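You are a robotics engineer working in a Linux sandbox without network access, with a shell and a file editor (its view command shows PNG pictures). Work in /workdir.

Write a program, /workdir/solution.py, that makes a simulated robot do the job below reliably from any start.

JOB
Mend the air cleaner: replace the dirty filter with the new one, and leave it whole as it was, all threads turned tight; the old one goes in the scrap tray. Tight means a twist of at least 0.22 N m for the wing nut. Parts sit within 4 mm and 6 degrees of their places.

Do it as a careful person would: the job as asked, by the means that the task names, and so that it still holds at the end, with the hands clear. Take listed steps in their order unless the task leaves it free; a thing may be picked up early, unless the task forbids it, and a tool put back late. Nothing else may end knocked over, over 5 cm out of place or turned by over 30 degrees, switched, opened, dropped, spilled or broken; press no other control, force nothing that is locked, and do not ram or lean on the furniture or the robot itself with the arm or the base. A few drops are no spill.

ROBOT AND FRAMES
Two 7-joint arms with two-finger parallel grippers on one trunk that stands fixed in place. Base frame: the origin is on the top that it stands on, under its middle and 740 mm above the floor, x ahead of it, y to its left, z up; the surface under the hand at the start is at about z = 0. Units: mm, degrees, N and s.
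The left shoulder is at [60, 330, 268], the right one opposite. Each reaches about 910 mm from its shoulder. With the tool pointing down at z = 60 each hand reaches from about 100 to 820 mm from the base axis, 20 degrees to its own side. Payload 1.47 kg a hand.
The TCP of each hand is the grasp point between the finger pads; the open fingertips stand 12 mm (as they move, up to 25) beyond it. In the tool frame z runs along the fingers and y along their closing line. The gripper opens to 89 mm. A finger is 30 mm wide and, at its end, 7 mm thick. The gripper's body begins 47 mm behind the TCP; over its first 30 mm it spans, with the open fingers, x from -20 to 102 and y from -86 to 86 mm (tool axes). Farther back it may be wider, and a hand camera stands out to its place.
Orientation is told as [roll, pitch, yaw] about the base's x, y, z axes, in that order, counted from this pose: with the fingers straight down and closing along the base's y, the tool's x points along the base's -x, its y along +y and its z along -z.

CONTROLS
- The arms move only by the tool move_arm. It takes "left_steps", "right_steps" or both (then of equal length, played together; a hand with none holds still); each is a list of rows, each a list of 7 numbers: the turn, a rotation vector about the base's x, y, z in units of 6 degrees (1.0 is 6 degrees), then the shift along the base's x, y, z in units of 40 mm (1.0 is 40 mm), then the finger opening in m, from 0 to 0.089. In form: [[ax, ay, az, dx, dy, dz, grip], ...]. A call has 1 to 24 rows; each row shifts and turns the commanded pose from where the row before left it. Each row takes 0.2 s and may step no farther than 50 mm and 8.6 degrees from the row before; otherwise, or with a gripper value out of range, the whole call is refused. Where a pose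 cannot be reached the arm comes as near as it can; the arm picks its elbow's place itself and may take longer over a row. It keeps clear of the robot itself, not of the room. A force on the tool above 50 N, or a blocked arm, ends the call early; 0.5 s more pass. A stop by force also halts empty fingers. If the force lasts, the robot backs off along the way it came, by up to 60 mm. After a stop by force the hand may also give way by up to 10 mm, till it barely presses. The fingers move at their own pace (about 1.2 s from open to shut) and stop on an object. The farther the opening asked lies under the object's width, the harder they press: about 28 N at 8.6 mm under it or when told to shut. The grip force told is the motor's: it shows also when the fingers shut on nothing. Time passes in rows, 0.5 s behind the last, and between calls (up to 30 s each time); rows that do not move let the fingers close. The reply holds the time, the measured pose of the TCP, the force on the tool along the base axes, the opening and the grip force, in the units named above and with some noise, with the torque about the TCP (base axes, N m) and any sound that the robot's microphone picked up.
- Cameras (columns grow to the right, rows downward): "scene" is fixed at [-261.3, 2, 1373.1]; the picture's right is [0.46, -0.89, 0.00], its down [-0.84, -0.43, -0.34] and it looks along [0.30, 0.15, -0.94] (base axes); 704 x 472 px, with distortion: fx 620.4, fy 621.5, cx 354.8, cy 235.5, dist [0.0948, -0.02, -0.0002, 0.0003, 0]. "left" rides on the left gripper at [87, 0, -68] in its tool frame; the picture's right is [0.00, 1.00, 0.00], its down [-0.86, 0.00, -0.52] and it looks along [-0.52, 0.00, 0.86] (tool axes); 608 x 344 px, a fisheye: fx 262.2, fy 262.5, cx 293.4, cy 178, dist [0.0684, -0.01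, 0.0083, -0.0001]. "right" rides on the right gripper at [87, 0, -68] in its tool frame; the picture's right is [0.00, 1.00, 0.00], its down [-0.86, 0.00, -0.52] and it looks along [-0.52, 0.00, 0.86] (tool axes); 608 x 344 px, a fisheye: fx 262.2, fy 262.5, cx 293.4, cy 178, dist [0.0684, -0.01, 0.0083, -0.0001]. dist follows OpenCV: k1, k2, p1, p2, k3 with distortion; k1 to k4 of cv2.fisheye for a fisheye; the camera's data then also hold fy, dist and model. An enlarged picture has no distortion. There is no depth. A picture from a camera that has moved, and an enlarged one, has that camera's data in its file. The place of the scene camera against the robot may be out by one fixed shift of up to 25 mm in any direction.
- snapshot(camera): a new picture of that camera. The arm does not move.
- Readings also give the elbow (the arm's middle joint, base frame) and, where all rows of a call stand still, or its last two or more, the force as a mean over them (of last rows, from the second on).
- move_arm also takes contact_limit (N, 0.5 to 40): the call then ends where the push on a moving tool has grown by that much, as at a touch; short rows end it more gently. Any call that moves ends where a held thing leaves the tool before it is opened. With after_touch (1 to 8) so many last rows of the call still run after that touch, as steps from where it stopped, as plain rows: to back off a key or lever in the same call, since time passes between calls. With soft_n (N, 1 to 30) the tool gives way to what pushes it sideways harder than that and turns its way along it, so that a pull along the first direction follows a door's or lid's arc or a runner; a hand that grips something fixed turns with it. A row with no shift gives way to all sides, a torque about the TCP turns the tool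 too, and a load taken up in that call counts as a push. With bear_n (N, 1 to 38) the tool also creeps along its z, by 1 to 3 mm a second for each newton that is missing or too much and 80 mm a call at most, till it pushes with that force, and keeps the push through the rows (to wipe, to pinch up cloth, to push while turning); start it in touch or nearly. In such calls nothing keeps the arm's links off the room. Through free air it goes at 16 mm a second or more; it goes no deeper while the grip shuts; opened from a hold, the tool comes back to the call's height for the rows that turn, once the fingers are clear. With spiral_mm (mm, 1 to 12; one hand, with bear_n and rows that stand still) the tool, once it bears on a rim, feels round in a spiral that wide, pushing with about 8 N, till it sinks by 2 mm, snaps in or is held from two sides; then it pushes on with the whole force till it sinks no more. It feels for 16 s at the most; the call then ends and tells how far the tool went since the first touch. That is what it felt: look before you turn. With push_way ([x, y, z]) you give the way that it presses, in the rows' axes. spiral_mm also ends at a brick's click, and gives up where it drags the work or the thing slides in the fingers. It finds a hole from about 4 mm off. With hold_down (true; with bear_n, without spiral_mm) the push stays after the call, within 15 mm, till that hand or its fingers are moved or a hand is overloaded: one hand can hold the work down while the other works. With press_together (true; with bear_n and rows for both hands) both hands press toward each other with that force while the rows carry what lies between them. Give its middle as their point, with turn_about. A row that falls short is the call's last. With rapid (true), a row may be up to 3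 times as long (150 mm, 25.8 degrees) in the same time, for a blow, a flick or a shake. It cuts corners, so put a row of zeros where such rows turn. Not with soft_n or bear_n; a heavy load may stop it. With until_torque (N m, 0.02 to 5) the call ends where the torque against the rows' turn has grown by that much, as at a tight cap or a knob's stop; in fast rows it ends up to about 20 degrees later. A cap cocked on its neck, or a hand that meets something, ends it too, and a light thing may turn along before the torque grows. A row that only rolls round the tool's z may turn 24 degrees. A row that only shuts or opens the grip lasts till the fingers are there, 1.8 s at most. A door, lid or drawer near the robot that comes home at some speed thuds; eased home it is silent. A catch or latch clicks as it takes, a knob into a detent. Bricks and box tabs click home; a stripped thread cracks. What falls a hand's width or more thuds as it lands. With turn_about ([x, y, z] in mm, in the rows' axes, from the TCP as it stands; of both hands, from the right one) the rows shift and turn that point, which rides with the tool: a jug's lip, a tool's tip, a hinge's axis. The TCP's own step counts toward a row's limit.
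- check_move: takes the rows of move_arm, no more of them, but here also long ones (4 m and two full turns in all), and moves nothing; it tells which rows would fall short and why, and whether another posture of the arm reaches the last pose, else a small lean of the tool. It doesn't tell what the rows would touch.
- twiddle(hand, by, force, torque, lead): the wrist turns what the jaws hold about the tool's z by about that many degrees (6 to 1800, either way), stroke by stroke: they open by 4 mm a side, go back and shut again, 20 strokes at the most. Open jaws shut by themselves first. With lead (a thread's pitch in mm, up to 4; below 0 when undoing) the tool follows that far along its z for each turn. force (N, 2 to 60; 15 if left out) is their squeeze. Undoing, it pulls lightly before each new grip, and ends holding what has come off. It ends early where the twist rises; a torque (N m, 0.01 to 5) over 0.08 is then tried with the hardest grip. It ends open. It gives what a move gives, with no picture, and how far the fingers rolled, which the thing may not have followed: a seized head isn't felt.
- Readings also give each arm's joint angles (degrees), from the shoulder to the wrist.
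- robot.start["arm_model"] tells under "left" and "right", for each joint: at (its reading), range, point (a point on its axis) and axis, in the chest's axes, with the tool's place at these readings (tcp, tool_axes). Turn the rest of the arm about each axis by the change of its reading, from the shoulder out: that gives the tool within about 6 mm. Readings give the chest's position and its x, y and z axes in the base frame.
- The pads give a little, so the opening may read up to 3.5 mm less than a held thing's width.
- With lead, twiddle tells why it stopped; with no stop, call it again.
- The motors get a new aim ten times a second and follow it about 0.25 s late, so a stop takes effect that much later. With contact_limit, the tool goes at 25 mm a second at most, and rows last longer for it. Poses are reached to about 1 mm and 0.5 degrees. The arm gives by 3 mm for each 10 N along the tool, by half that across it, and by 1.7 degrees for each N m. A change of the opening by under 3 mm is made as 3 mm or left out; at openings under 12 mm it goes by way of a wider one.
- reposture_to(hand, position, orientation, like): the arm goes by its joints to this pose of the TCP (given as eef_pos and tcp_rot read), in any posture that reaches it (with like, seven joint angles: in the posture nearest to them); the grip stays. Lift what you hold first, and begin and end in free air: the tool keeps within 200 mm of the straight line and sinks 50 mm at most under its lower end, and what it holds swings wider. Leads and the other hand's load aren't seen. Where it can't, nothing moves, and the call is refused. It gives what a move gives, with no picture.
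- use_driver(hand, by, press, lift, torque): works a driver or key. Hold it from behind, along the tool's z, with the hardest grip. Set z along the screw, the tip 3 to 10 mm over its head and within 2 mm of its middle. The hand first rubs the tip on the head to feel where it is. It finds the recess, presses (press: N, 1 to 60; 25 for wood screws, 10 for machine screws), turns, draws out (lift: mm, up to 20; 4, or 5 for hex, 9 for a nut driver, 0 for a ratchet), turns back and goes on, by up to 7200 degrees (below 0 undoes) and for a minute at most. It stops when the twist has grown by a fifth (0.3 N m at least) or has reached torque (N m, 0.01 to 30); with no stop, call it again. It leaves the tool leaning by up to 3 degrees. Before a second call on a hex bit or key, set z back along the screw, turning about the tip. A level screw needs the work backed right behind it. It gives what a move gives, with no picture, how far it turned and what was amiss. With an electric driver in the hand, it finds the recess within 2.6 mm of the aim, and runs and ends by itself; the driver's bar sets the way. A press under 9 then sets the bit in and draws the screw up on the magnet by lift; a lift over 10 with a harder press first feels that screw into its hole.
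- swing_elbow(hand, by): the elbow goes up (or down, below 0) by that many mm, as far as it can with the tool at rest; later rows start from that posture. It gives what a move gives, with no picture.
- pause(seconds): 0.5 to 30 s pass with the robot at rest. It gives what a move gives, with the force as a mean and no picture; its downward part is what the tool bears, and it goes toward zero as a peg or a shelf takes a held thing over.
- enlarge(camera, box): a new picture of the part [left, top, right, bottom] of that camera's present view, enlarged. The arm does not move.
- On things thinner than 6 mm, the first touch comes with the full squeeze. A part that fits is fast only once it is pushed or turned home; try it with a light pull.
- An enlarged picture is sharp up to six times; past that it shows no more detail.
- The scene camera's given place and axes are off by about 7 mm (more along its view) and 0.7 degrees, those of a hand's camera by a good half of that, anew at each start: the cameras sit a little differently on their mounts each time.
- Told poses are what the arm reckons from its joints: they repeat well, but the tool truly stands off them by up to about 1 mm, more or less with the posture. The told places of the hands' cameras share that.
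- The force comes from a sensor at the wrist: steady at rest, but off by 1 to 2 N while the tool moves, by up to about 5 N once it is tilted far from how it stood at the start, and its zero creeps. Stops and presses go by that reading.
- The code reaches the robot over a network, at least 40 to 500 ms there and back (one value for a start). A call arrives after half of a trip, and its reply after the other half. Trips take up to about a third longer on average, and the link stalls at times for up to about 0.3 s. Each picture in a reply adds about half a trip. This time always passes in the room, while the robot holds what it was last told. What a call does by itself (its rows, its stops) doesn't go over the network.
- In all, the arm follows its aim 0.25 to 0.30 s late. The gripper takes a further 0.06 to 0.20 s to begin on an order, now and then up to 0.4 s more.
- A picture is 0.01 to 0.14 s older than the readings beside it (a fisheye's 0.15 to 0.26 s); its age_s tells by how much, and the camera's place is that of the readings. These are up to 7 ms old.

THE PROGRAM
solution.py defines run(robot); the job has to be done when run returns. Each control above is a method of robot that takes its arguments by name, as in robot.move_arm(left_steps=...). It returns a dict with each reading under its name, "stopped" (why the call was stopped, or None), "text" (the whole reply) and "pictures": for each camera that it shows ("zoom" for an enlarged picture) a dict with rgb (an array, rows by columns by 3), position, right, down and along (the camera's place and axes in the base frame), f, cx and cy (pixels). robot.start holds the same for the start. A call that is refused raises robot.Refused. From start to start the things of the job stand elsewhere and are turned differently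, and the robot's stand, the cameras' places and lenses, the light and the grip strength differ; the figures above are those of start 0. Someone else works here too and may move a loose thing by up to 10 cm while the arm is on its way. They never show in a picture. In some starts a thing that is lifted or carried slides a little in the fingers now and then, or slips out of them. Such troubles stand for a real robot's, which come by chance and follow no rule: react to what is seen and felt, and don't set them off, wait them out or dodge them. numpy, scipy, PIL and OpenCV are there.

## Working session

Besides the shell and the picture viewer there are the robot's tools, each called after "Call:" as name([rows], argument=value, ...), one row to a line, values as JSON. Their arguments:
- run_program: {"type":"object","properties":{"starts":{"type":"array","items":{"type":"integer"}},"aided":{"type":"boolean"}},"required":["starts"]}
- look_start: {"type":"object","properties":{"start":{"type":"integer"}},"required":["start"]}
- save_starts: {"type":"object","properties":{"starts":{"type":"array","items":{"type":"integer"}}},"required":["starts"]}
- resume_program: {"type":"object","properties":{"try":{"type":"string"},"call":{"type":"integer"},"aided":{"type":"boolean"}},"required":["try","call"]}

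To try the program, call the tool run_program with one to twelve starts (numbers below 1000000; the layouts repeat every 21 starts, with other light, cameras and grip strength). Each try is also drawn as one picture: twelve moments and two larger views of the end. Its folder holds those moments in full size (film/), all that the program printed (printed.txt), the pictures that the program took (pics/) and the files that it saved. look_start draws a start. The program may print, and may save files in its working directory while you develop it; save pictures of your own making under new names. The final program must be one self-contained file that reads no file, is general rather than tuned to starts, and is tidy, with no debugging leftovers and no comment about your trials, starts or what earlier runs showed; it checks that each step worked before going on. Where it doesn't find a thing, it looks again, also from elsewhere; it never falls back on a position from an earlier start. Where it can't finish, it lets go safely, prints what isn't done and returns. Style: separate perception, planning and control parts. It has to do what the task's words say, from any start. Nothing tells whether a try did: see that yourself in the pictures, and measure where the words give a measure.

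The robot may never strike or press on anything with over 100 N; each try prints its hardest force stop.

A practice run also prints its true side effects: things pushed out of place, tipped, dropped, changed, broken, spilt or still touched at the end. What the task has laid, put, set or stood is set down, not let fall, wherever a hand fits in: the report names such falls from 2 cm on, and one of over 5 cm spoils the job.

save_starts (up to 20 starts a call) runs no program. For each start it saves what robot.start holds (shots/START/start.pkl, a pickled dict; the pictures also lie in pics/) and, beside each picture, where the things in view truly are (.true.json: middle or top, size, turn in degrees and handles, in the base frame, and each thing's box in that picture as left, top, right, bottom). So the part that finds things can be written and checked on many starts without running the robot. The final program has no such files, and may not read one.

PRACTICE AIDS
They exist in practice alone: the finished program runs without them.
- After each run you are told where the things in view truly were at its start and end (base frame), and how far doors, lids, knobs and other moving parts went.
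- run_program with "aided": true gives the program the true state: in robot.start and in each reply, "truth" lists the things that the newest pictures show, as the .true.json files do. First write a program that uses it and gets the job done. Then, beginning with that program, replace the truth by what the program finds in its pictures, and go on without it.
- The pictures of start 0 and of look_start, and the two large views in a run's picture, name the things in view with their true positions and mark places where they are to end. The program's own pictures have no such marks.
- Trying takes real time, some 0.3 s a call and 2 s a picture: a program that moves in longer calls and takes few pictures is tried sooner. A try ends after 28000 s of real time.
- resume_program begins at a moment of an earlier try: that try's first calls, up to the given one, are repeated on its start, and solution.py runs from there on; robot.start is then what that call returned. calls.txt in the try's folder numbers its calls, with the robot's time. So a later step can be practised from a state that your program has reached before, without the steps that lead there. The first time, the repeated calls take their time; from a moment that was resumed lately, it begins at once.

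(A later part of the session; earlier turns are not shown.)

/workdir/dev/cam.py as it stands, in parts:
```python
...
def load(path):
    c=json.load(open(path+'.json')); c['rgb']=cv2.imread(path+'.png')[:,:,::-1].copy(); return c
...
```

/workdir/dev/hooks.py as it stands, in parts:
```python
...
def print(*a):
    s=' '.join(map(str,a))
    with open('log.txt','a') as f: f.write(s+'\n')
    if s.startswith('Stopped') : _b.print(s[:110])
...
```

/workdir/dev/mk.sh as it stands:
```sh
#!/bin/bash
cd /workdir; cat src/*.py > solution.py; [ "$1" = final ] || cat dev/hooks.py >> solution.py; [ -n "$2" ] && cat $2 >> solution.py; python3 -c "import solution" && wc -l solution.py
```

Call:
run_program(starts=[0,1,2,3,4,5], aided=true)

```text
start 0: the program ran to its end; ended at 63 s after 35 calls; force stops 0; side effects: none; picture: runs/035_start0/film.png
truly, at the start (base frame, mm): new filter middle [114.0, 497.0, 25.0], turned -4.0 degrees; air cleaner lid middle [157.0, 170.0, 71.0], turned -90.0 degrees; sealing washer middle [157.0, 170.0, 91.0], turned -90.0 degrees; wing nut middle [157.0, 170.0, 107.0], turned -90.0 degrees; cleaner scrap top [217.0, -110.0, 4.0], turned -90.0 degrees; air cleaner leaflet middle [510.0, 110.0, 133.0], turned -88.0 degrees; scrap tray middle [217.0, -110.0, 20.0], turned -90.0 degrees
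truly, at the end (base frame, mm): new filter middle [114.0, 497.0, 25.0], turned -4.0 degrees; air cleaner lid middle [157.0, 170.0, 71.0], turned -90.0 degrees; sealing washer middle [157.0, 170.0, 91.0], turned -90.0 degrees; wing nut middle [157.0, 170.0, 107.0], turned -90.0 degrees; cleaner scrap top [217.0, -110.0, 4.0], turned -90.0 degrees; scrap tray middle [217.0, -110.0, 20.0], turned -90.0 degrees; air cleaner leaflet middle [510.0, 110.0, 133.0], turned -88.0 degrees
mode 0
Stopped: 'injected'. Not done: find the things; take off the wing nut; take off the washer; take off the lid;

start 1: the program ran to its end; ended at 120 s after 57 calls; force stops 0; side effects: none; picture: runs/035_start1/film.png
truly, at the start (base frame, mm): new filter middle [212.0, 502.0, 25.0], turned -59.0 degrees; air cleaner lid middle [157.0, 170.0, 71.0], turned -90.0 degrees; sealing washer middle [157.0, 170.0, 91.0], turned -90.0 degrees; wing nut middle [157.0, 170.0, 107.0], turned -90.0 degrees; cleaner scrap top [217.0, -110.0, 4.0], turned -90.0 degrees; air cleaner leaflet middle [462.0, 106.0, 133.0], turned -94.0 degrees
truly, at the end (base frame, mm): new filter middle [212.0, 502.0, 25.0], turned -59.0 degrees; air cleaner lid middle [157.0, 170.0, 71.0], turned -90.0 degrees; sealing washer middle [157.0, 170.0, 91.0], turned -89.0 degrees; wing nut middle [157.0, 170.0, 107.0], turned 89.0 degrees; cleaner scrap top [217.0, -110.0, 4.0], turned -90.0 degrees; air cleaner leaflet middle [462.0, 106.0, 133.0], turned -94.0 degrees; scrap tray middle [217.0, -110.0, 20.0], turned -90.0 degrees
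mode 1
Stopped: 'injected'. Not done: take off the wing nut; take off the washer; take off the lid; put the dirty fil

start 2: the program ran to its end; ended at 310 s after 176 calls; force stops 0; side effects: none; picture: runs/035_start2/film.png
truly, at the start (base frame, mm): new filter middle [293.0, 446.0, 25.0], turned 75.0 degrees; air cleaner lid middle [157.0, 170.0, 71.0], turned -90.0 degrees; sealing washer middle [157.0, 170.0, 91.0], turned -90.0 degrees; wing nut middle [157.0, 170.0, 107.0], turned -90.0 degrees; cleaner scrap top [217.0, -110.0, 4.0], turned -90.0 degrees; air cleaner leaflet middle [510.0, 285.0, 133.0], turned -91.0 degrees; scrap tray middle [217.0, -110.0, 20.0], turned -90.0 degrees
truly, at the end (base frame, mm): new filter middle [293.0, 446.0, 25.0], turned 75.0 degrees; air cleaner lid middle [157.0, 170.0, 71.0], turned -90.0 degrees; sealing washer middle [157.0, 170.0, 91.0], turned -89.0 degrees; wing nut middle [232.0, 176.0, 80.0], turned 4.0 degrees; cleaner scrap top [217.0, -110.0, 4.0], turned -90.0 degrees; air cleaner leaflet middle [510.0, 285.0, 133.0], turned -91.0 degrees; scrap tray middle [217.0, -110.0, 20.0], turned -90.0 degrees
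mode 2
Stopped: 'injected'. Not done: take off the wing nut; take off the washer; take off the lid; put the dirty fil

start 3: the program ran to its end; ended at 374 s after 221 calls; force stops 0; side effects: none; picture: runs/035_start3/film.png
truly, at the start (base frame, mm): new filter middle [237.0, 457.0, 25.0], turned 104.0 degrees; air cleaner lid middle [157.0, 170.0, 71.0], turned -90.0 degrees; sealing washer middle [157.0, 170.0, 91.0], turned -90.0 degrees; wing nut middle [157.0, 170.0, 107.0], turned -90.0 degrees; cleaner scrap top [217.0, -110.0, 4.0], turned -90.0 degrees; air cleaner leaflet middle [464.0, 213.0, 133.0], turned -95.0 degrees
truly, at the end (base frame, mm): new filter middle [237.0, 457.0, 25.0], turned 104.0 degrees; air cleaner lid middle [281.0, -44.0, 52.0], turned -118.0 degrees; sealing washer middle [301.0, 180.0, 5.0], turned -110.0 degrees; wing nut middle [351.0, -289.0, 12.0], turned 20.0 degrees; dirty filter middle [157.0, 170.0, 40.0], turned -90.0 degrees; cleaner scrap top [217.0, -110.0, 4.0], turned -90.0 degrees; scrap tray middle [217.0, -110.0, 20.0], turned -90.0 degrees; air cleaner leaflet middle [464.0, 214.0, 133.0], turned -95.0 degrees
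mode 3
Stopped: 'injected'. Not done: take off the lid; put the dirty filter in the scrap tray; make room for the lef

start 4: the program ran to its end; ended at 441 s after 245 calls; force stops 0; side effects: none; picture: runs/035_start4/film.png
truly, at the start (base frame, mm): new filter middle [255.0, 440.0, 25.0], turned -24.0 degrees; air cleaner lid middle [157.0, 170.0, 71.0], turned -90.0 degrees; sealing washer middle [157.0, 170.0, 91.0], turned -90.0 degrees; wing nut middle [157.0, 170.0, 107.0], turned -90.0 degrees; cleaner scrap top [217.0, -110.0, 4.0], turned -90.0 degrees; air cleaner leaflet middle [461.0, 58.0, 133.0], turned -94.0 degrees; scrap tray middle [217.0, -110.0, 20.0], turned -90.0 degrees
truly, at the end (base frame, mm): new filter middle [255.0, 440.0, 25.0], turned -24.0 degrees; air cleaner lid middle [391.0, -300.0, 16.0], turned -162.0 degrees; sealing washer middle [299.0, 60.0, 5.0], turned -143.0 degrees; wing nut middle [299.0, 170.0, 12.0], turned 69.0 degrees; dirty filter middle [210.0, 26.0, 74.0], turned -129.0 degrees; cleaner scrap top [217.0, -110.0, 4.0], turned -90.0 degrees; scrap tray middle [217.0, -110.0, 20.0], turned -90.0 degrees; air cleaner leaflet middle [461.0, 58.0, 133.0], turned -94.0 degrees
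mode 4
Stopped: 'injected'. Not done: put the dirty filter in the scrap tray; make room for the left hand; find the n

start 5: the program ran to its end; ended at 506 s after 316 calls; force stops 0; side effects: none; picture: runs/035_start5/film.png
truly, at the start (base frame, mm): new filter middle [247.0, 454.0, 25.0], turned 68.0 degrees; air cleaner lid middle [157.0, 170.0, 71.0], turned -90.0 degrees; sealing washer middle [157.0, 170.0, 91.0], turned -90.0 degrees; wing nut middle [157.0, 170.0, 107.0], turned -90.0 degrees; cleaner scrap top [217.0, -110.0, 4.0], turned -90.0 degrees; air cleaner leaflet middle [462.0, 49.0, 133.0], turned -83.0 degrees; scrap tray middle [217.0, -110.0, 20.0], turned -90.0 degrees
truly, at the end (base frame, mm): new filter middle [265.0, 282.0, 55.0], turned 6.0 degrees; air cleaner lid middle [390.0, -300.0, 16.0], turned -162.0 degrees; sealing washer middle [300.0, 61.0, 5.0], turned -105.0 degrees; wing nut middle [570.0, -320.0, 12.0], turned -28.0 degrees; dirty filter middle [218.0, -110.0, 29.0], turned -99.0 degrees; cleaner scrap top [217.0, -110.0, 4.0], turned -90.0 degrees; air cleaner leaflet middle [462.0, 49.0, 133.0], turned -83.0 degrees
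mode 5
Stopped: 'injected'. Not done: put the new filter in; take the left hand away; see that the new filter is seat
```

```bash
cd /workdir; dev/mk.sh final; cp -r src /tmp/src_v4; cp solution.py /tmp/solution_v4.py; grep -n -i -E "truth|open\(|pickle|imwrite|start [0-9]|trial" solution.py; md5sum solution.py
```

```text
1601 solution.py
06dd55d099b1e167bd5ddd8cb6fce577  solution.py
```

Call:
run_program(starts=[100,101,102,103,104,105,106,107,108,109,110,111])

```text
start 100: the program ran to its end; ended at 882 s after 531 calls; force stops 0; side effects: none; picture: runs/036_start100/film.png
truly, at the start (base frame, mm): new filter middle [251.0, 397.0, 25.0], turned -163.0 degrees; air cleaner lid middle [157.0, 170.0, 71.0], turned -90.0 degrees; sealing washer middle [157.0, 170.0, 91.0], turned -90.0 degrees; wing nut middle [157.0, 170.0, 107.0], turned -90.0 degrees; cleaner scrap top [217.0, -110.0, 4.0], turned -90.0 degrees; air cleaner leaflet middle [484.0, 178.0, 133.0], turned -92.0 degrees
truly, at the end (base frame, mm): new filter middle [157.0, 171.0, 40.0], turned 104.0 degrees; air cleaner lid middle [157.0, 170.0, 70.0], turned -89.0 degrees; sealing washer middle [157.0, 169.0, 90.0], turned -115.0 degrees; wing nut middle [157.0, 170.0, 107.0], turned 178.0 degrees; dirty filter middle [217.0, -110.0, 29.0], turned -51.0 degrees; cleaner scrap top [217.0, -110.0, 4.0], turned -90.0 degrees
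Done: draw the left hand back.
Done: find the things.
Done: take off the wing nut.
Done: take off the washer.
Done: take off the lid.
Done: put the dirty filter in the scrap tray.
Done: make room for the left hand.
Done: find the new filter.
Done: put the new filter in.
Done: take the left hand away.
Done: see that the new filter is seated.
Done: put the lid back.
Done: put the washer back.
  the wing nut takes 0.52 N m
Done: screw the wing nut tight.
Done: see that the air cleaner is whole.
Done: take the right hand away.

start 101: the program ran to its end; ended at 992 s after 519 calls; force stops 0; side effects: none; picture: runs/036_start101/film.png
truly, at the start (base frame, mm): new filter middle [237.0, 494.0, 25.0], turned -151.0 degrees; air cleaner lid middle [157.0, 170.0, 71.0], turned -90.0 degrees; sealing washer middle [157.0, 170.0, 91.0], turned -90.0 degrees; wing nut middle [157.0, 170.0, 107.0], turned -90.0 degrees; cleaner scrap top [217.0, -110.0, 4.0], turned -90.0 degrees; air cleaner leaflet middle [462.0, 61.0, 133.0], turned -89.0 degrees; scrap tray middle [217.0, -110.0, 20.0], turned -90.0 degrees
truly, at the end (base frame, mm): new filter middle [156.0, 170.0, 40.0], turned 99.0 degrees; air cleaner lid middle [157.0, 171.0, 70.0], turned -91.0 degrees; sealing washer middle [157.0, 170.0, 90.0], turned -103.0 degrees; wing nut middle [157.0, 170.0, 107.0], turned 174.0 degrees; dirty filter middle [217.0, -109.0, 29.0], turned -29.0 degrees; cleaner scrap top [217.0, -110.0, 4.0], turned -90.0 degrees
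Done: draw the left hand back.
Done: find the things.
Done: take off the wing nut.
Done: take off the washer.
Done: take off the lid.
Done: put the dirty filter in the scrap tray.
Done: make room for the left hand.
Done: find the new filter.
Done: put the new filter in.
Done: take the left hand away.
Done: see that the new filter is seated.
Done: put the lid back.
Done: put the washer back.
  the wing nut takes 0.73 N m
Done: screw the wing nut tight.
Done: see that the air cleaner is whole.
Done: take the right hand away.

start 102: the program ran to its end; ended at 939 s after 554 calls; force stops 0; side effects: none; picture: runs/036_start102/film.png
truly, at the start (base frame, mm): new filter middle [218.0, 493.0, 25.0], turned -34.0 degrees; air cleaner lid middle [157.0, 170.0, 71.0], turned -90.0 degrees; sealing washer middle [157.0, 170.0, 91.0], turned -90.0 degrees; wing nut middle [157.0, 170.0, 107.0], turned -90.0 degrees; cleaner scrap top [217.0, -110.0, 4.0], turned -90.0 degrees; air cleaner leaflet middle [515.0, 191.0, 133.0], turned -93.0 degrees; scrap tray middle [217.0, -110.0, 20.0], turned -90.0 degrees
truly, at the end (base frame, mm): new filter middle [158.0, 170.0, 40.0], turned -153.0 degrees; air cleaner lid middle [157.0, 171.0, 70.0], turned -177.0 degrees; sealing washer middle [157.0, 170.0, 90.0], turned -20.0 degrees; wing nut middle [157.0, 170.0, 107.0], turned 11.0 degrees; dirty filter middle [218.0, -110.0, 29.0], turned -81.0 degrees; cleaner scrap top [217.0, -110.0, 4.0], turned -90.0 degrees
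Done: draw the left hand back.
Done: find the things.
Done: take off the wing nut.
Done: take off the washer.
Done: take off the lid.
Done: put the dirty filter in the scrap tray.
Done: make room for the left hand.
Done: find the new filter.
  the new filter left the fingers; trying again
Done: put the new filter in.
Done: take the left hand away.
Done: see that the new filter is seated.
Done: put the lid back.
Done: put the washer back.
  the wing nut takes 0.45 N m
Done: screw the wing nut tight.
Done: see that the air cleaner is whole.
Done: take the right hand away.

start 103: the program ran to its end; ended at 921 s after 552 calls; force stops 0; side effects: none; picture: runs/036_start103/film.png
truly, at the start (base frame, mm): new filter middle [208.0, 470.0, 25.0], turned -137.0 degrees; air cleaner lid middle [157.0, 170.0, 71.0], turned -90.0 degrees; sealing washer middle [157.0, 170.0, 91.0], turned -90.0 degrees; wing nut middle [157.0, 170.0, 107.0], turned -90.0 degrees; cleaner scrap top [217.0, -110.0, 4.0], turned -90.0 degrees; air cleaner leaflet middle [510.0, 67.0, 133.0], turned -96.0 degrees; scrap tray middle [217.0, -110.0, 20.0], turned -90.0 degrees
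truly, at the end (base frame, mm): new filter middle [158.0, 169.0, 40.0], turned 119.0 degrees; air cleaner lid middle [157.0, 171.0, 70.0], turned -176.0 degrees; sealing washer middle [157.0, 170.0, 90.0], turned -94.0 degrees; wing nut middle [157.0, 170.0, 107.0], turned -43.0 degrees; dirty filter middle [219.0, -110.0, 29.0], turned -167.0 degrees; cleaner scrap top [217.0, -110.0, 4.0], turned -90.0 degrees
Done: draw the left hand back.
Done: find the things.
Done: take off the wing nut.
Done: take off the washer.
Done: take off the lid.
Done: put the dirty filter in the scrap tray.
Done: make room for the left hand.
Done: find the new filter.
Done: put the new filter in.
Done: take the left hand away.
Done: see that the new filter is seated.
Done: put the lid back.
Done: put the washer back.
  the wing nut takes 0.52 N m
Done: screw the wing nut tight.
Done: see that the air cleaner is whole.
Done: take the right hand away.

start 104: the program ran to its end; ended at 984 s after 530 calls; force stops 0; side effects: none; picture: runs/036_start104/film.png
truly, at the start (base frame, mm): new filter middle [270.0, 377.0, 25.0], turned -49.0 degrees; air cleaner lid middle [157.0, 170.0, 71.0], turned -90.0 degrees; sealing washer middle [157.0, 170.0, 91.0], turned -90.0 degrees; wing nut middle [157.0, 170.0, 107.0], turned -90.0 degrees; cleaner scrap top [217.0, -110.0, 4.0], turned -90.0 degrees; air cleaner leaflet middle [526.0, 161.0, 133.0], turned -92.0 degrees; scrap tray middle [217.0, -110.0, 20.0], turned -90.0 degrees
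truly, at the end (base frame, mm): new filter middle [158.0, 170.0, 40.0], turned -122.0 degrees; air cleaner lid middle [157.0, 170.0, 70.0], turned -90.0 degrees; sealing washer middle [157.0, 170.0, 90.0], turned 7.0 degrees; wing nut middle [157.0, 170.0, 107.0], turned 12.0 degrees; dirty filter middle [218.0, -110.0, 29.0], turned -132.0 degrees; cleaner scrap top [217.0, -110.0, 4.0], turned -90.0 degrees
Done: draw the left hand back.
Done: find the things.
Done: take off the wing nut.
Done: take off the washer.
Done: take off the lid.
Done: put the dirty filter in the scrap tray.
Done: make room for the left hand.
Done: find the new filter.
Done: put the new filter in.
Done: take the left hand away.
Done: see that the new filter is seated.
Done: put the lid back.
Done: put the washer back.
  the wing nut takes 0.51 N m
Done: screw the wing nut tight.
Done: see that the air cleaner is whole.
Done: take the right hand away.

start 105: the program ran to its end; ended at 1059 s after 569 calls; force stops 0; side effects: none; picture: runs/036_start105/film.png
truly, at the start (base frame, mm): new filter middle [114.0, 497.0, 25.0], turned -4.0 degrees; air cleaner lid middle [157.0, 170.0, 71.0], turned -90.0 degrees; sealing washer middle [157.0, 170.0, 91.0], turned -90.0 degrees; wing nut middle [157.0, 170.0, 107.0], turned -90.0 degrees; cleaner scrap top [217.0, -110.0, 4.0], turned -90.0 degrees; air cleaner leaflet middle [510.0, 110.0, 133.0], turned -88.0 degrees; scrap tray middle [217.0, -110.0, 20.0], turned -90.0 degrees
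truly, at the end (base frame, mm): new filter middle [156.0, 170.0, 40.0], turned -143.0 degrees; air cleaner lid middle [157.0, 170.0, 70.0], turned -169.0 degrees; sealing washer middle [157.0, 170.0, 90.0], turned -81.0 degrees; wing nut middle [157.0, 170.0, 107.0], turned 177.0 degrees; dirty filter middle [218.0, -109.0, 29.0], turned -107.0 degrees; cleaner scrap top [217.0, -110.0, 4.0], turned -90.0 degrees
Done: draw the left hand back.
Done: find the things.
Done: take off the wing nut.
Done: take off the washer.
Done: take off the lid.
Done: put the dirty filter in the scrap tray.
Done: make room for the left hand.
Done: find the new filter.
  the new filter left the fingers; trying again
Done: put the new filter in.
Done: take the left hand away.
Done: see that the new filter is seated.
Done: put the lid back.
Done: put the washer back.
  the wing nut takes 0.63 N m
Done: screw the wing nut tight.
Done: see that the air cleaner is whole.
Done: take the right hand away.

start 106: the program ran to its end; ended at 938 s after 544 calls; force stops 0; side effects: none; picture: runs/036_start106/film.png
truly, at the start (base frame, mm): new filter middle [212.0, 502.0, 25.0], turned -59.0 degrees; air cleaner lid middle [157.0, 170.0, 71.0], turned -90.0 degrees; sealing washer middle [157.0, 170.0, 91.0], turned -90.0 degrees; wing nut middle [157.0, 170.0, 107.0], turned -90.0 degrees; cleaner scrap top [217.0, -110.0, 4.0], turned -90.0 degrees; air cleaner leaflet middle [462.0, 106.0, 133.0], turned -94.0 degrees; scrap tray middle [217.0, -110.0, 20.0], turned -90.0 degrees
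truly, at the end (base frame, mm): new filter middle [156.0, 169.0, 40.0], turned 172.0 degrees; air cleaner lid middle [157.0, 170.0, 70.0], turned -165.0 degrees; sealing washer middle [158.0, 170.0, 90.0], turned -101.0 degrees; wing nut middle [157.0, 170.0, 107.0], turned -9.0 degrees; dirty filter middle [218.0, -109.0, 29.0], turned -165.0 degrees; cleaner scrap top [217.0, -110.0, 4.0], turned -90.0 degrees
Done: draw the left hand back.
Done: find the things.
Done: take off the wing nut.
Done: take off the washer.
Done: take off the lid.
Done: put the dirty filter in the scrap tray.
Done: make room for the left hand.
Done: find the new filter.
  the new filter left the fingers; trying again
Done: put the new filter in.
Done: take the left hand away.
Done: see that the new filter is seated.
Done: put the lid back.
Done: put the washer back.
  the wing nut takes 0.53 N m
Done: screw the wing nut tight.
Done: see that the air cleaner is whole.
Done: take the right hand away.

start 107: the program ran to its end; ended at 977 s after 525 calls; force stops 0; side effects: none; picture: runs/036_start107/film.png
truly, at the start (base frame, mm): new filter middle [293.0, 446.0, 25.0], turned 75.0 degrees; air cleaner lid middle [157.0, 170.0, 71.0], turned -90.0 degrees; sealing washer middle [157.0, 170.0, 91.0], turned -90.0 degrees; wing nut middle [157.0, 170.0, 107.0], turned -90.0 degrees; cleaner scrap top [217.0, -110.0, 4.0], turned -90.0 degrees; air cleaner leaflet middle [510.0, 285.0, 133.0], turned -91.0 degrees; scrap tray middle [217.0, -110.0, 20.0], turned -90.0 degrees
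truly, at the end (base frame, mm): new filter middle [157.0, 169.0, 40.0], turned -21.0 degrees; air cleaner lid middle [157.0, 170.0, 70.0], turned -170.0 degrees; sealing washer middle [157.0, 170.0, 90.0], turned -106.0 degrees; wing nut middle [157.0, 170.0, 107.0], turned -172.0 degrees; dirty filter middle [218.0, -110.0, 29.0], turned 95.0 degrees; cleaner scrap top [217.0, -110.0, 4.0], turned -90.0 degrees
Done: draw the left hand back.
Done: find the things.
Done: take off the wing nut.
Done: take off the washer.
Done: take off the lid.
Done: put the dirty filter in the scrap tray.
Done: make room for the left hand.
Done: find the new filter.
Done: put the new filter in.
Done: take the left hand away.
Done: see that the new filter is seated.
Done: put the lid back.
Done: put the washer back.
  the wing nut takes 0.49 N m
Done: screw the wing nut tight.
Done: see that the air cleaner is whole.
Done: take the right hand away.

start 108: the program ran to its end; ended at 938 s after 542 calls; force stops 0; side effects: none; picture: runs/036_start108/film.png
truly, at the start (base frame, mm): new filter middle [237.0, 457.0, 25.0], turned 104.0 degrees; air cleaner lid middle [157.0, 170.0, 71.0], turned -90.0 degrees; sealing washer middle [157.0, 170.0, 91.0], turned -90.0 degrees; wing nut middle [157.0, 170.0, 107.0], turned -90.0 degrees; cleaner scrap top [217.0, -110.0, 4.0], turned -90.0 degrees; air cleaner leaflet middle [464.0, 213.0, 133.0], turned -95.0 degrees; scrap tray middle [217.0, -110.0, 20.0], turned -90.0 degrees
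truly, at the end (base frame, mm): new filter middle [157.0, 170.0, 40.0], turned 0.0 degrees; air cleaner lid middle [157.0, 170.0, 70.0], turned -174.0 degrees; sealing washer middle [157.0, 171.0, 90.0], turned -84.0 degrees; wing nut middle [157.0, 170.0, 107.0], turned 168.0 degrees; dirty filter middle [217.0, -111.0, 29.0], turned -22.0 degrees; cleaner scrap top [217.0, -110.0, 4.0], turned -90.0 degrees
Done: draw the left hand back.
Done: find the things.
Done: take off the wing nut.
Done: take off the washer.
Done: take off the lid.
Done: put the dirty filter in the scrap tray.
Done: make room for the left hand.
Done: find the new filter.
Done: put the new filter in.
Done: take the left hand away.
Done: see that the new filter is seated.
Done: put the lid back.
Done: put the washer back.
  the wing nut takes 0.73 N m
Done: screw the wing nut tight.
Done: see that the air cleaner is whole.
Done: take the right hand away.

start 109: the program ran to its end; ended at 1160 s after 559 calls; force stops 0; side effects: none; picture: runs/036_start109/film.png
truly, at the start (base frame, mm): new filter middle [255.0, 440.0, 25.0], turned -24.0 degrees; air cleaner lid middle [157.0, 170.0, 71.0], turned -90.0 degrees; sealing washer middle [157.0, 170.0, 91.0], turned -90.0 degrees; wing nut middle [157.0, 170.0, 107.0], turned -90.0 degrees; cleaner scrap top [217.0, -110.0, 4.0], turned -90.0 degrees; air cleaner leaflet middle [461.0, 58.0, 133.0], turned -94.0 degrees; scrap tray middle [217.0, -110.0, 20.0], turned -90.0 degrees
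truly, at the end (base frame, mm): new filter middle [158.0, 169.0, 40.0], turned -118.0 degrees; air cleaner lid middle [157.0, 170.0, 70.0], turned -169.0 degrees; sealing washer middle [157.0, 171.0, 90.0], turned -127.0 degrees; wing nut middle [157.0, 170.0, 107.0], turned 173.0 degrees; dirty filter middle [217.0, -109.0, 29.0], turned -161.0 degrees; cleaner scrap top [217.0, -110.0, 4.0], turned -90.0 degrees
Done: draw the left hand back.
Done: find the things.
Done: take off the wing nut.
Done: take off the washer.
Done: take off the lid.
Done: put the dirty filter in the scrap tray.
Done: make room for the left hand.
Done: find the new filter.
Done: put the new filter in.
Done: take the left hand away.
Done: see that the new filter is seated.
Done: put the lid back.
  the fingers did not shut on the washer as they should; trying again
Done: put the washer back.
  the wing nut takes 0.61 N m
Done: screw the wing nut tight.
Done: see that the air cleaner is whole.
Done: take the right hand away.

start 110: the program ran to its end; ended at 894 s after 540 calls; force stops 0; side effects: none; picture: runs/036_start110/film.png
truly, at the start (base frame, mm): new filter middle [247.0, 454.0, 25.0], turned 68.0 degrees; air cleaner lid middle [157.0, 170.0, 71.0], turned -90.0 degrees; sealing washer middle [157.0, 170.0, 91.0], turned -90.0 degrees; wing nut middle [157.0, 170.0, 107.0], turned -90.0 degrees; cleaner scrap top [217.0, -110.0, 4.0], turned -90.0 degrees; air cleaner leaflet middle [462.0, 49.0, 133.0], turned -83.0 degrees; scrap tray middle [217.0, -110.0, 20.0], turned -90.0 degrees
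truly, at the end (base frame, mm): new filter middle [159.0, 170.0, 40.0], turned -35.0 degrees; air cleaner lid middle [158.0, 170.0, 70.0], turned -158.0 degrees; sealing washer middle [157.0, 170.0, 90.0], turned -55.0 degrees; wing nut middle [157.0, 170.0, 107.0], turned 176.0 degrees; dirty filter middle [217.0, -111.0, 29.0], turned -103.0 degrees; cleaner scrap top [217.0, -110.0, 4.0], turned -90.0 degrees
Done: draw the left hand back.
Done: find the things.
Done: take off the wing nut.
Done: take off the washer.
Done: take off the lid.
Done: put the dirty filter in the scrap tray.
Done: make room for the left hand.
Done: find the new filter.
Done: put the new filter in.
Done: take the left hand away.
Done: see that the new filter is seated.
Done: put the lid back.
Done: put the washer back.
  the wing nut takes 0.46 N m
Done: screw the wing nut tight.
Done: see that the air cleaner is whole.
Done: take the right hand away.

start 111: the program ran to its end; ended at 960 s after 553 calls; force stops 0; side effects: none; picture: runs/036_start111/film.png
truly, at the start (base frame, mm): new filter middle [364.0, 445.0, 25.0], turned 121.0 degrees; air cleaner lid middle [157.0, 170.0, 71.0], turned -90.0 degrees; sealing washer middle [157.0, 170.0, 91.0], turned -90.0 degrees; wing nut middle [157.0, 170.0, 107.0], turned -90.0 degrees; cleaner scrap top [217.0, -110.0, 4.0], turned -90.0 degrees; air cleaner leaflet middle [519.0, 96.0, 133.0], turned -91.0 degrees; scrap tray middle [217.0, -110.0, 20.0], turned -90.0 degrees
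truly, at the end (base frame, mm): new filter middle [157.0, 169.0, 40.0], turned 30.0 degrees; air cleaner lid middle [158.0, 171.0, 70.0], turned -171.0 degrees; sealing washer middle [156.0, 170.0, 90.0], turned -94.0 degrees; wing nut middle [157.0, 170.0, 107.0], turned 150.0 degrees; dirty filter middle [217.0, -109.0, 29.0], turned -107.0 degrees; cleaner scrap top [217.0, -110.0, 4.0], turned -90.0 degrees
Done: draw the left hand back.
Done: find the things.
Done: take off the wing nut.
Done: take off the washer.
Done: take off the lid.
Done: put the dirty filter in the scrap tray.
Done: make room for the left hand.
Done: find the new filter.
Done: put the new filter in.
Done: take the left hand away.
Done: see that the new filter is seated.
Done: put the lid back.
Done: put the washer back.
  the wing nut takes 0.62 N m
Done: screw the wing nut tight.
Done: see that the air cleaner is whole.
Done: take the right hand away.
```

View /workdir/runs/036_start102/film.png

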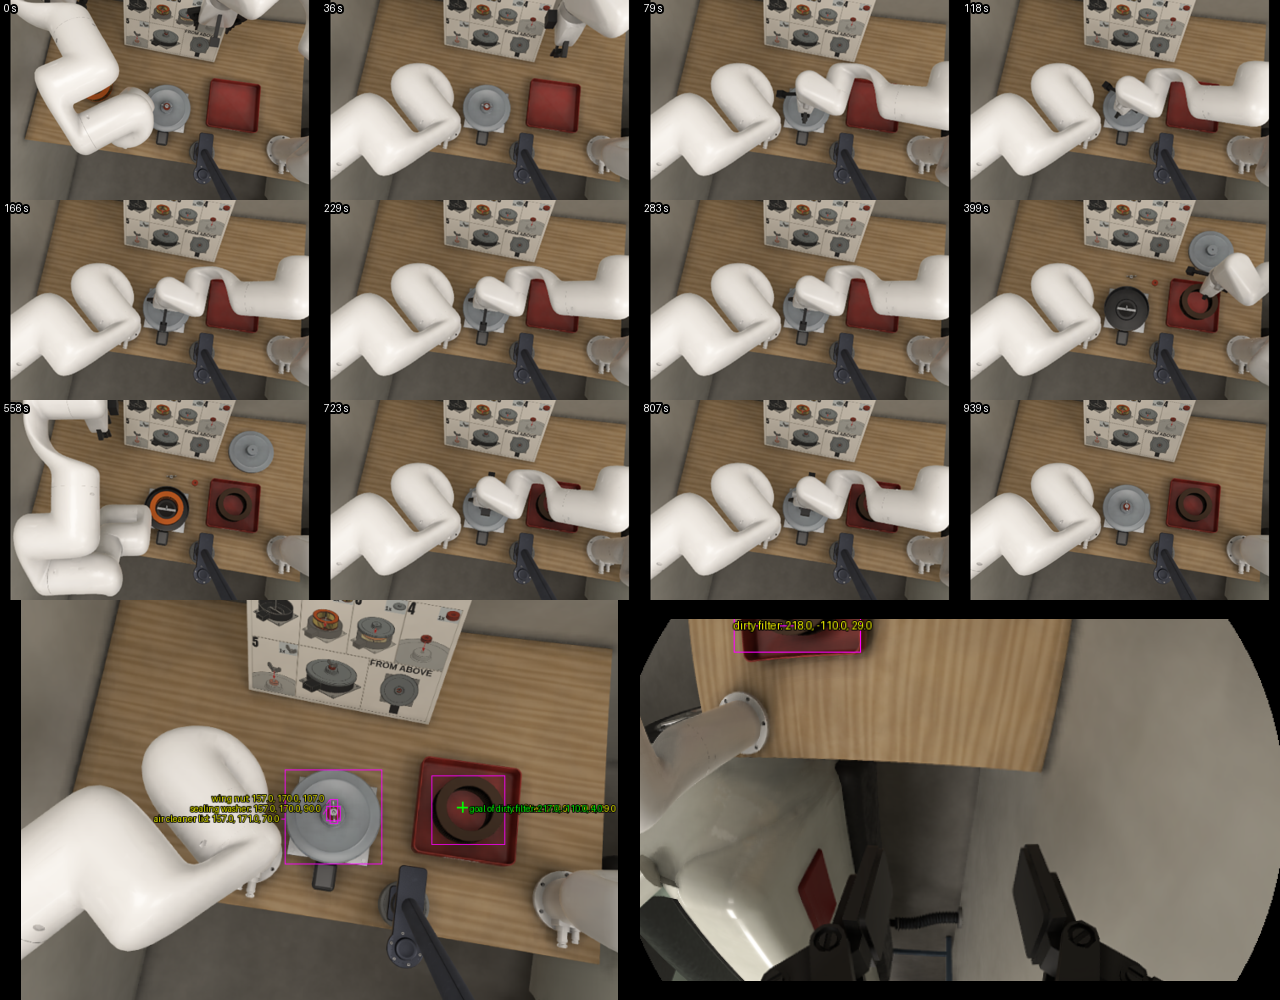

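```bash
cd /workdir; head -5 runs/036_start102/calls.txt | cut -c1-300; for s in 102 105 106; do echo "== $s"; grep -n -i -B8 -A8 "left the tool" runs/036_start$s/calls.txt | cut -c1-260; done; ls runs/036_start102/film
```

```text
1 0.8 s move_arm
2 2.7 s move_arm
3 8.2 s move_arm
4 11.4 s move_arm
5 13.7 s move_arm
== 102
== 105
== 106
00_0s.png
01_36s.png
02_79s.png
03_118s.png
04_166s.png
05_229s.png
06_283s.png
07_399s.png
08_558s.png
09_723s.png
10_807s.png
11_939s.png
```

```bash
cd /workdir; for s in 102 105 106; do python3 - <<E
import glob,json,os
for f in sorted(glob.glob('/workdir/runs/036_start$s/pics/*.json')):
    n=int(os.path.basename(f).split('_')[0])
    if 270<n<370:
        d=json.load(open(f)); print(os.path.basename(f)[:-5],[round(x) for x in d['position']],end='; ')
print()
E
done
```

```text
272_zoom [244, 232, 213]; 281_zoom [303, -48, 190]; 291_zoom [234, -24, 274]; 294_zoom [202, -8, 202]; 306_left [182, 574, 468]; 313_zoom [190, 592, 198]; 316_zoom [180, 590, 202]; 320_zoom [296, 459, 319]; 325_zoom [296, 458, 229]; 328_zoom [270, 577, 228]; 334_zoom [150, 552, 228]; 337_zoom [171, 584, 199]; 348_zoom [280, 426, 299]; 352_zoom [285, 478, 200]; 361_zoom [261, 163, 258]; 
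275_zoom [240, 234, 212]; 285_zoom [315, -78, 187]; 295_zoom [266, -37, 274]; 298_zoom [244, -8, 202]; 310_left [183, 575, 468]; 314_zoom [52, 575, 199]; 319_zoom [216, 549, 318]; 322_zoom [217, 549, 229]; 325_zoom [143, 645, 228]; 328_zoom [46, 570, 228]; 331_zoom [54, 580, 199]; 343_zoom [133, 560, 298]; 347_zoom [92, 574, 198]; 356_zoom [262, 164, 258]; 368_zoom [261, 163, 142]; 
276_zoom [227, -7, 191]; 286_zoom [291, -67, 275]; 289_zoom [229, -6, 202]; 302_left [183, 575, 469]; 308_zoom [182, 599, 199]; 312_zoom [294, 464, 319]; 318_zoom [294, 464, 228]; 321_zoom [265, 583, 228]; 326_zoom [146, 556, 228]; 329_zoom [167, 596, 199]; 340_zoom [198, 529, 299]; 344_zoom [178, 584, 199]; 353_zoom [261, 164, 259]; 366_zoom [261, 168, 212]; 
```

```bash
cd /workdir; python3 dev/m.py runs/036_start102 337 348 352 361 c=4 w=300; cp dev/v.png dev/v1.png; python3 dev/m.py runs/036_start105 331 343 347 356 c=4 w=300; cp dev/v.png dev/v2.png; python3 dev/m.py runs/036_start106 329 340 344 353 c=4 w=300; python3 -c "
import cv2,numpy as np
cv2.imwrite('/workdir/dev/v.png',np.vstack([cv2.imread('/workdir/dev/'+n) for n in ('v1.png','v2.png','v.png')]))"; sed -n 336,350p runs/036_start102/calls.txt
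```

```text
runs/036_start102 4
runs/036_start105 4
runs/036_start106 4
336 569.9 s move_arm
337 571.7 s reposture_to
338 573.1 s reposture_to
339 574.1 s reposture_to
340 579.7 s move_arm
341 581.9 s move_arm
342 583.0 s pause
343 583.1 s enlarge
344 588.1 s move_arm
345 589.4 s move_arm
346 590.4 s pause
347 590.5 s enlarge
348 592.6 s move_arm
349 595.0 s move_arm
350 597.0 s move_arm
```

View /workdir/dev/v.png

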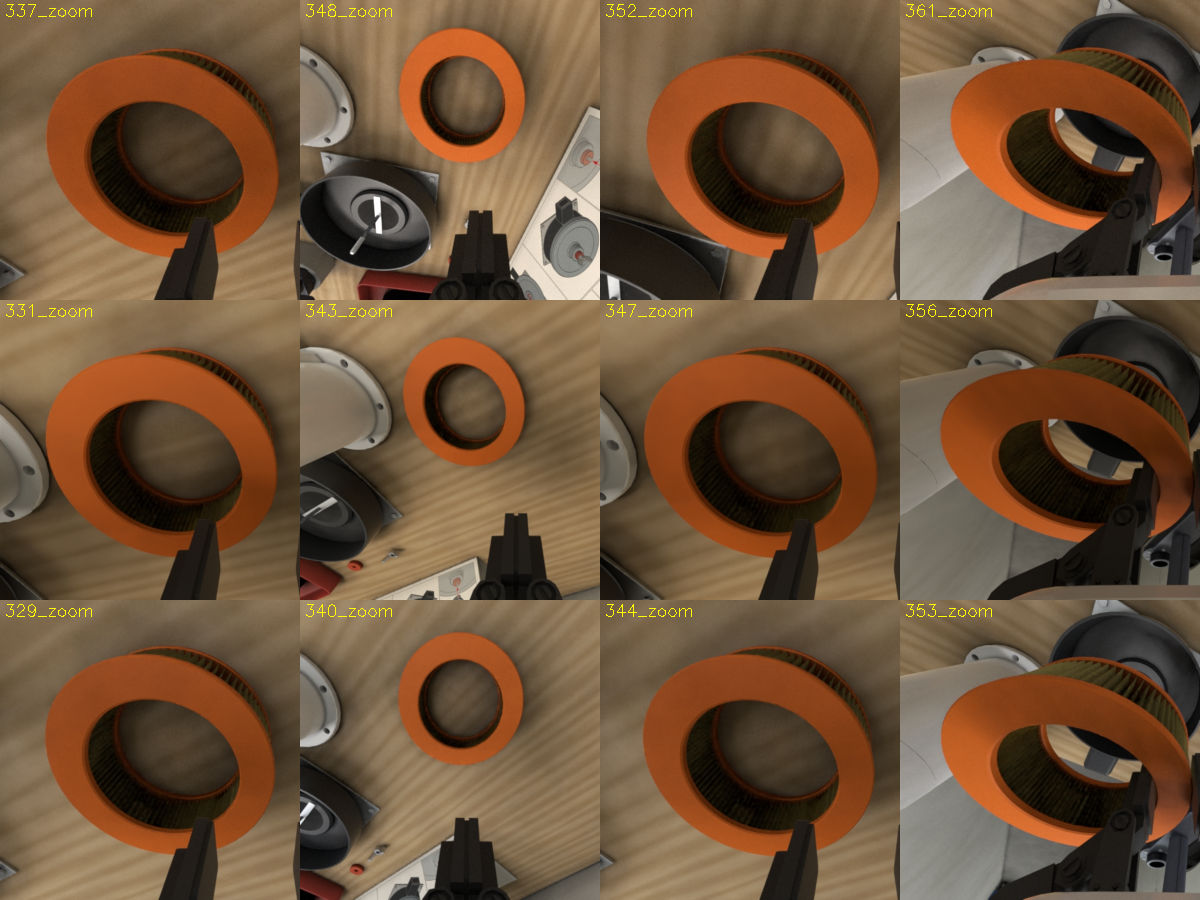

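```bash
cd /workdir; dev/mk.sh dev
```

```text
1652 solution.py
```

Call:
run_program(starts=[102,105,106,109], aided=true)

```text
start 102: the program ran to its end; ended at 913 s after 536 calls; force stops 0; side effects: none; picture: runs/037_start102/film.png
truly, at the start (base frame, mm): new filter middle [218.0, 493.0, 25.0], turned -34.0 degrees; air cleaner lid middle [157.0, 170.0, 71.0], turned -90.0 degrees; sealing washer middle [157.0, 170.0, 91.0], turned -90.0 degrees; wing nut middle [157.0, 170.0, 107.0], turned -90.0 degrees; cleaner scrap top [217.0, -110.0, 4.0], turned -90.0 degrees; air cleaner leaflet middle [515.0, 191.0, 133.0], turned -93.0 degrees; scrap tray middle [217.0, -110.0, 20.0], turned -90.0 degrees
truly, at the end (base frame, mm): new filter middle [158.0, 170.0, 40.0], turned -153.0 degrees; air cleaner lid middle [157.0, 171.0, 70.0], turned -178.0 degrees; sealing washer middle [158.0, 171.0, 90.0], turned -1.0 degrees; wing nut middle [157.0, 170.0, 107.0], turned 9.0 degrees; dirty filter middle [217.0, -110.0, 29.0], turned -12.0 degrees; cleaner scrap top [217.0, -110.0, 4.0], turned -90.0 degrees

start 105: the program ran to its end; ended at 1045 s after 557 calls; force stops 0; side effects: none; picture: runs/037_start105/film.png
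truly, at the start (base frame, mm): new filter middle [114.0, 497.0, 25.0], turned -4.0 degrees; air cleaner lid middle [157.0, 170.0, 71.0], turned -90.0 degrees; sealing washer middle [157.0, 170.0, 91.0], turned -90.0 degrees; wing nut middle [157.0, 170.0, 107.0], turned -90.0 degrees; cleaner scrap top [217.0, -110.0, 4.0], turned -90.0 degrees; air cleaner leaflet middle [510.0, 110.0, 133.0], turned -88.0 degrees; scrap tray middle [217.0, -110.0, 20.0], turned -90.0 degrees
truly, at the end (base frame, mm): new filter middle [156.0, 171.0, 40.0], turned -127.0 degrees; air cleaner lid middle [158.0, 170.0, 70.0], turned -167.0 degrees; sealing washer middle [157.0, 171.0, 90.0], turned -61.0 degrees; wing nut middle [157.0, 170.0, 107.0], turned -14.0 degrees; dirty filter middle [218.0, -110.0, 29.0], turned -107.0 degrees; cleaner scrap top [217.0, -110.0, 4.0], turned -90.0 degrees

start 106: the program ran to its end; ended at 960 s after 550 calls; force stops 0; side effects: none; picture: runs/037_start106/film.png
truly, at the start (base frame, mm): new filter middle [212.0, 502.0, 25.0], turned -59.0 degrees; air cleaner lid middle [157.0, 170.0, 71.0], turned -90.0 degrees; sealing washer middle [157.0, 170.0, 91.0], turned -90.0 degrees; wing nut middle [157.0, 170.0, 107.0], turned -90.0 degrees; cleaner scrap top [217.0, -110.0, 4.0], turned -90.0 degrees; air cleaner leaflet middle [462.0, 106.0, 133.0], turned -94.0 degrees; scrap tray middle [217.0, -110.0, 20.0], turned -90.0 degrees
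truly, at the end (base frame, mm): new filter middle [156.0, 170.0, 40.0], turned -174.0 degrees; air cleaner lid middle [157.0, 170.0, 70.0], turned -177.0 degrees; sealing washer middle [157.0, 171.0, 90.0], turned -93.0 degrees; wing nut middle [157.0, 170.0, 107.0], turned -20.0 degrees; dirty filter middle [217.0, -110.0, 29.0], turned -82.0 degrees; cleaner scrap top [217.0, -110.0, 4.0], turned -90.0 degrees

start 109: the program ran to its end; ended at 1025 s after 497 calls; force stops 0; side effects: none; picture: runs/037_start109/film.png
truly, at the start (base frame, mm): new filter middle [255.0, 440.0, 25.0], turned -24.0 degrees; air cleaner lid middle [157.0, 170.0, 71.0], turned -90.0 degrees; sealing washer middle [157.0, 170.0, 91.0], turned -90.0 degrees; wing nut middle [157.0, 170.0, 107.0], turned -90.0 degrees; cleaner scrap top [217.0, -110.0, 4.0], turned -90.0 degrees; air cleaner leaflet middle [461.0, 58.0, 133.0], turned -94.0 degrees; scrap tray middle [217.0, -110.0, 20.0], turned -90.0 degrees
truly, at the end (base frame, mm): new filter middle [157.0, 169.0, 40.0], turned -142.0 degrees; air cleaner lid middle [157.0, 170.0, 71.0], turned -174.0 degrees; sealing washer middle [157.0, 170.0, 91.0], turned -106.0 degrees; wing nut middle [400.0, -328.0, 7.0], turned 19.0 degrees; dirty filter middle [218.0, -111.0, 29.0], turned -26.0 degrees; cleaner scrap top [217.0, -110.0, 4.0], turned -90.0 degrees; scrap tray middle [217.0, -110.0, 20.0], turned -90.0 degrees; air cleaner leaflet middle [461.0, 58.0, 133.0], turned -94.0 degrees
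Stopped: the right hand was stopped on its way. Not done: screw the wing nut tight; see that the air cleaner i
```

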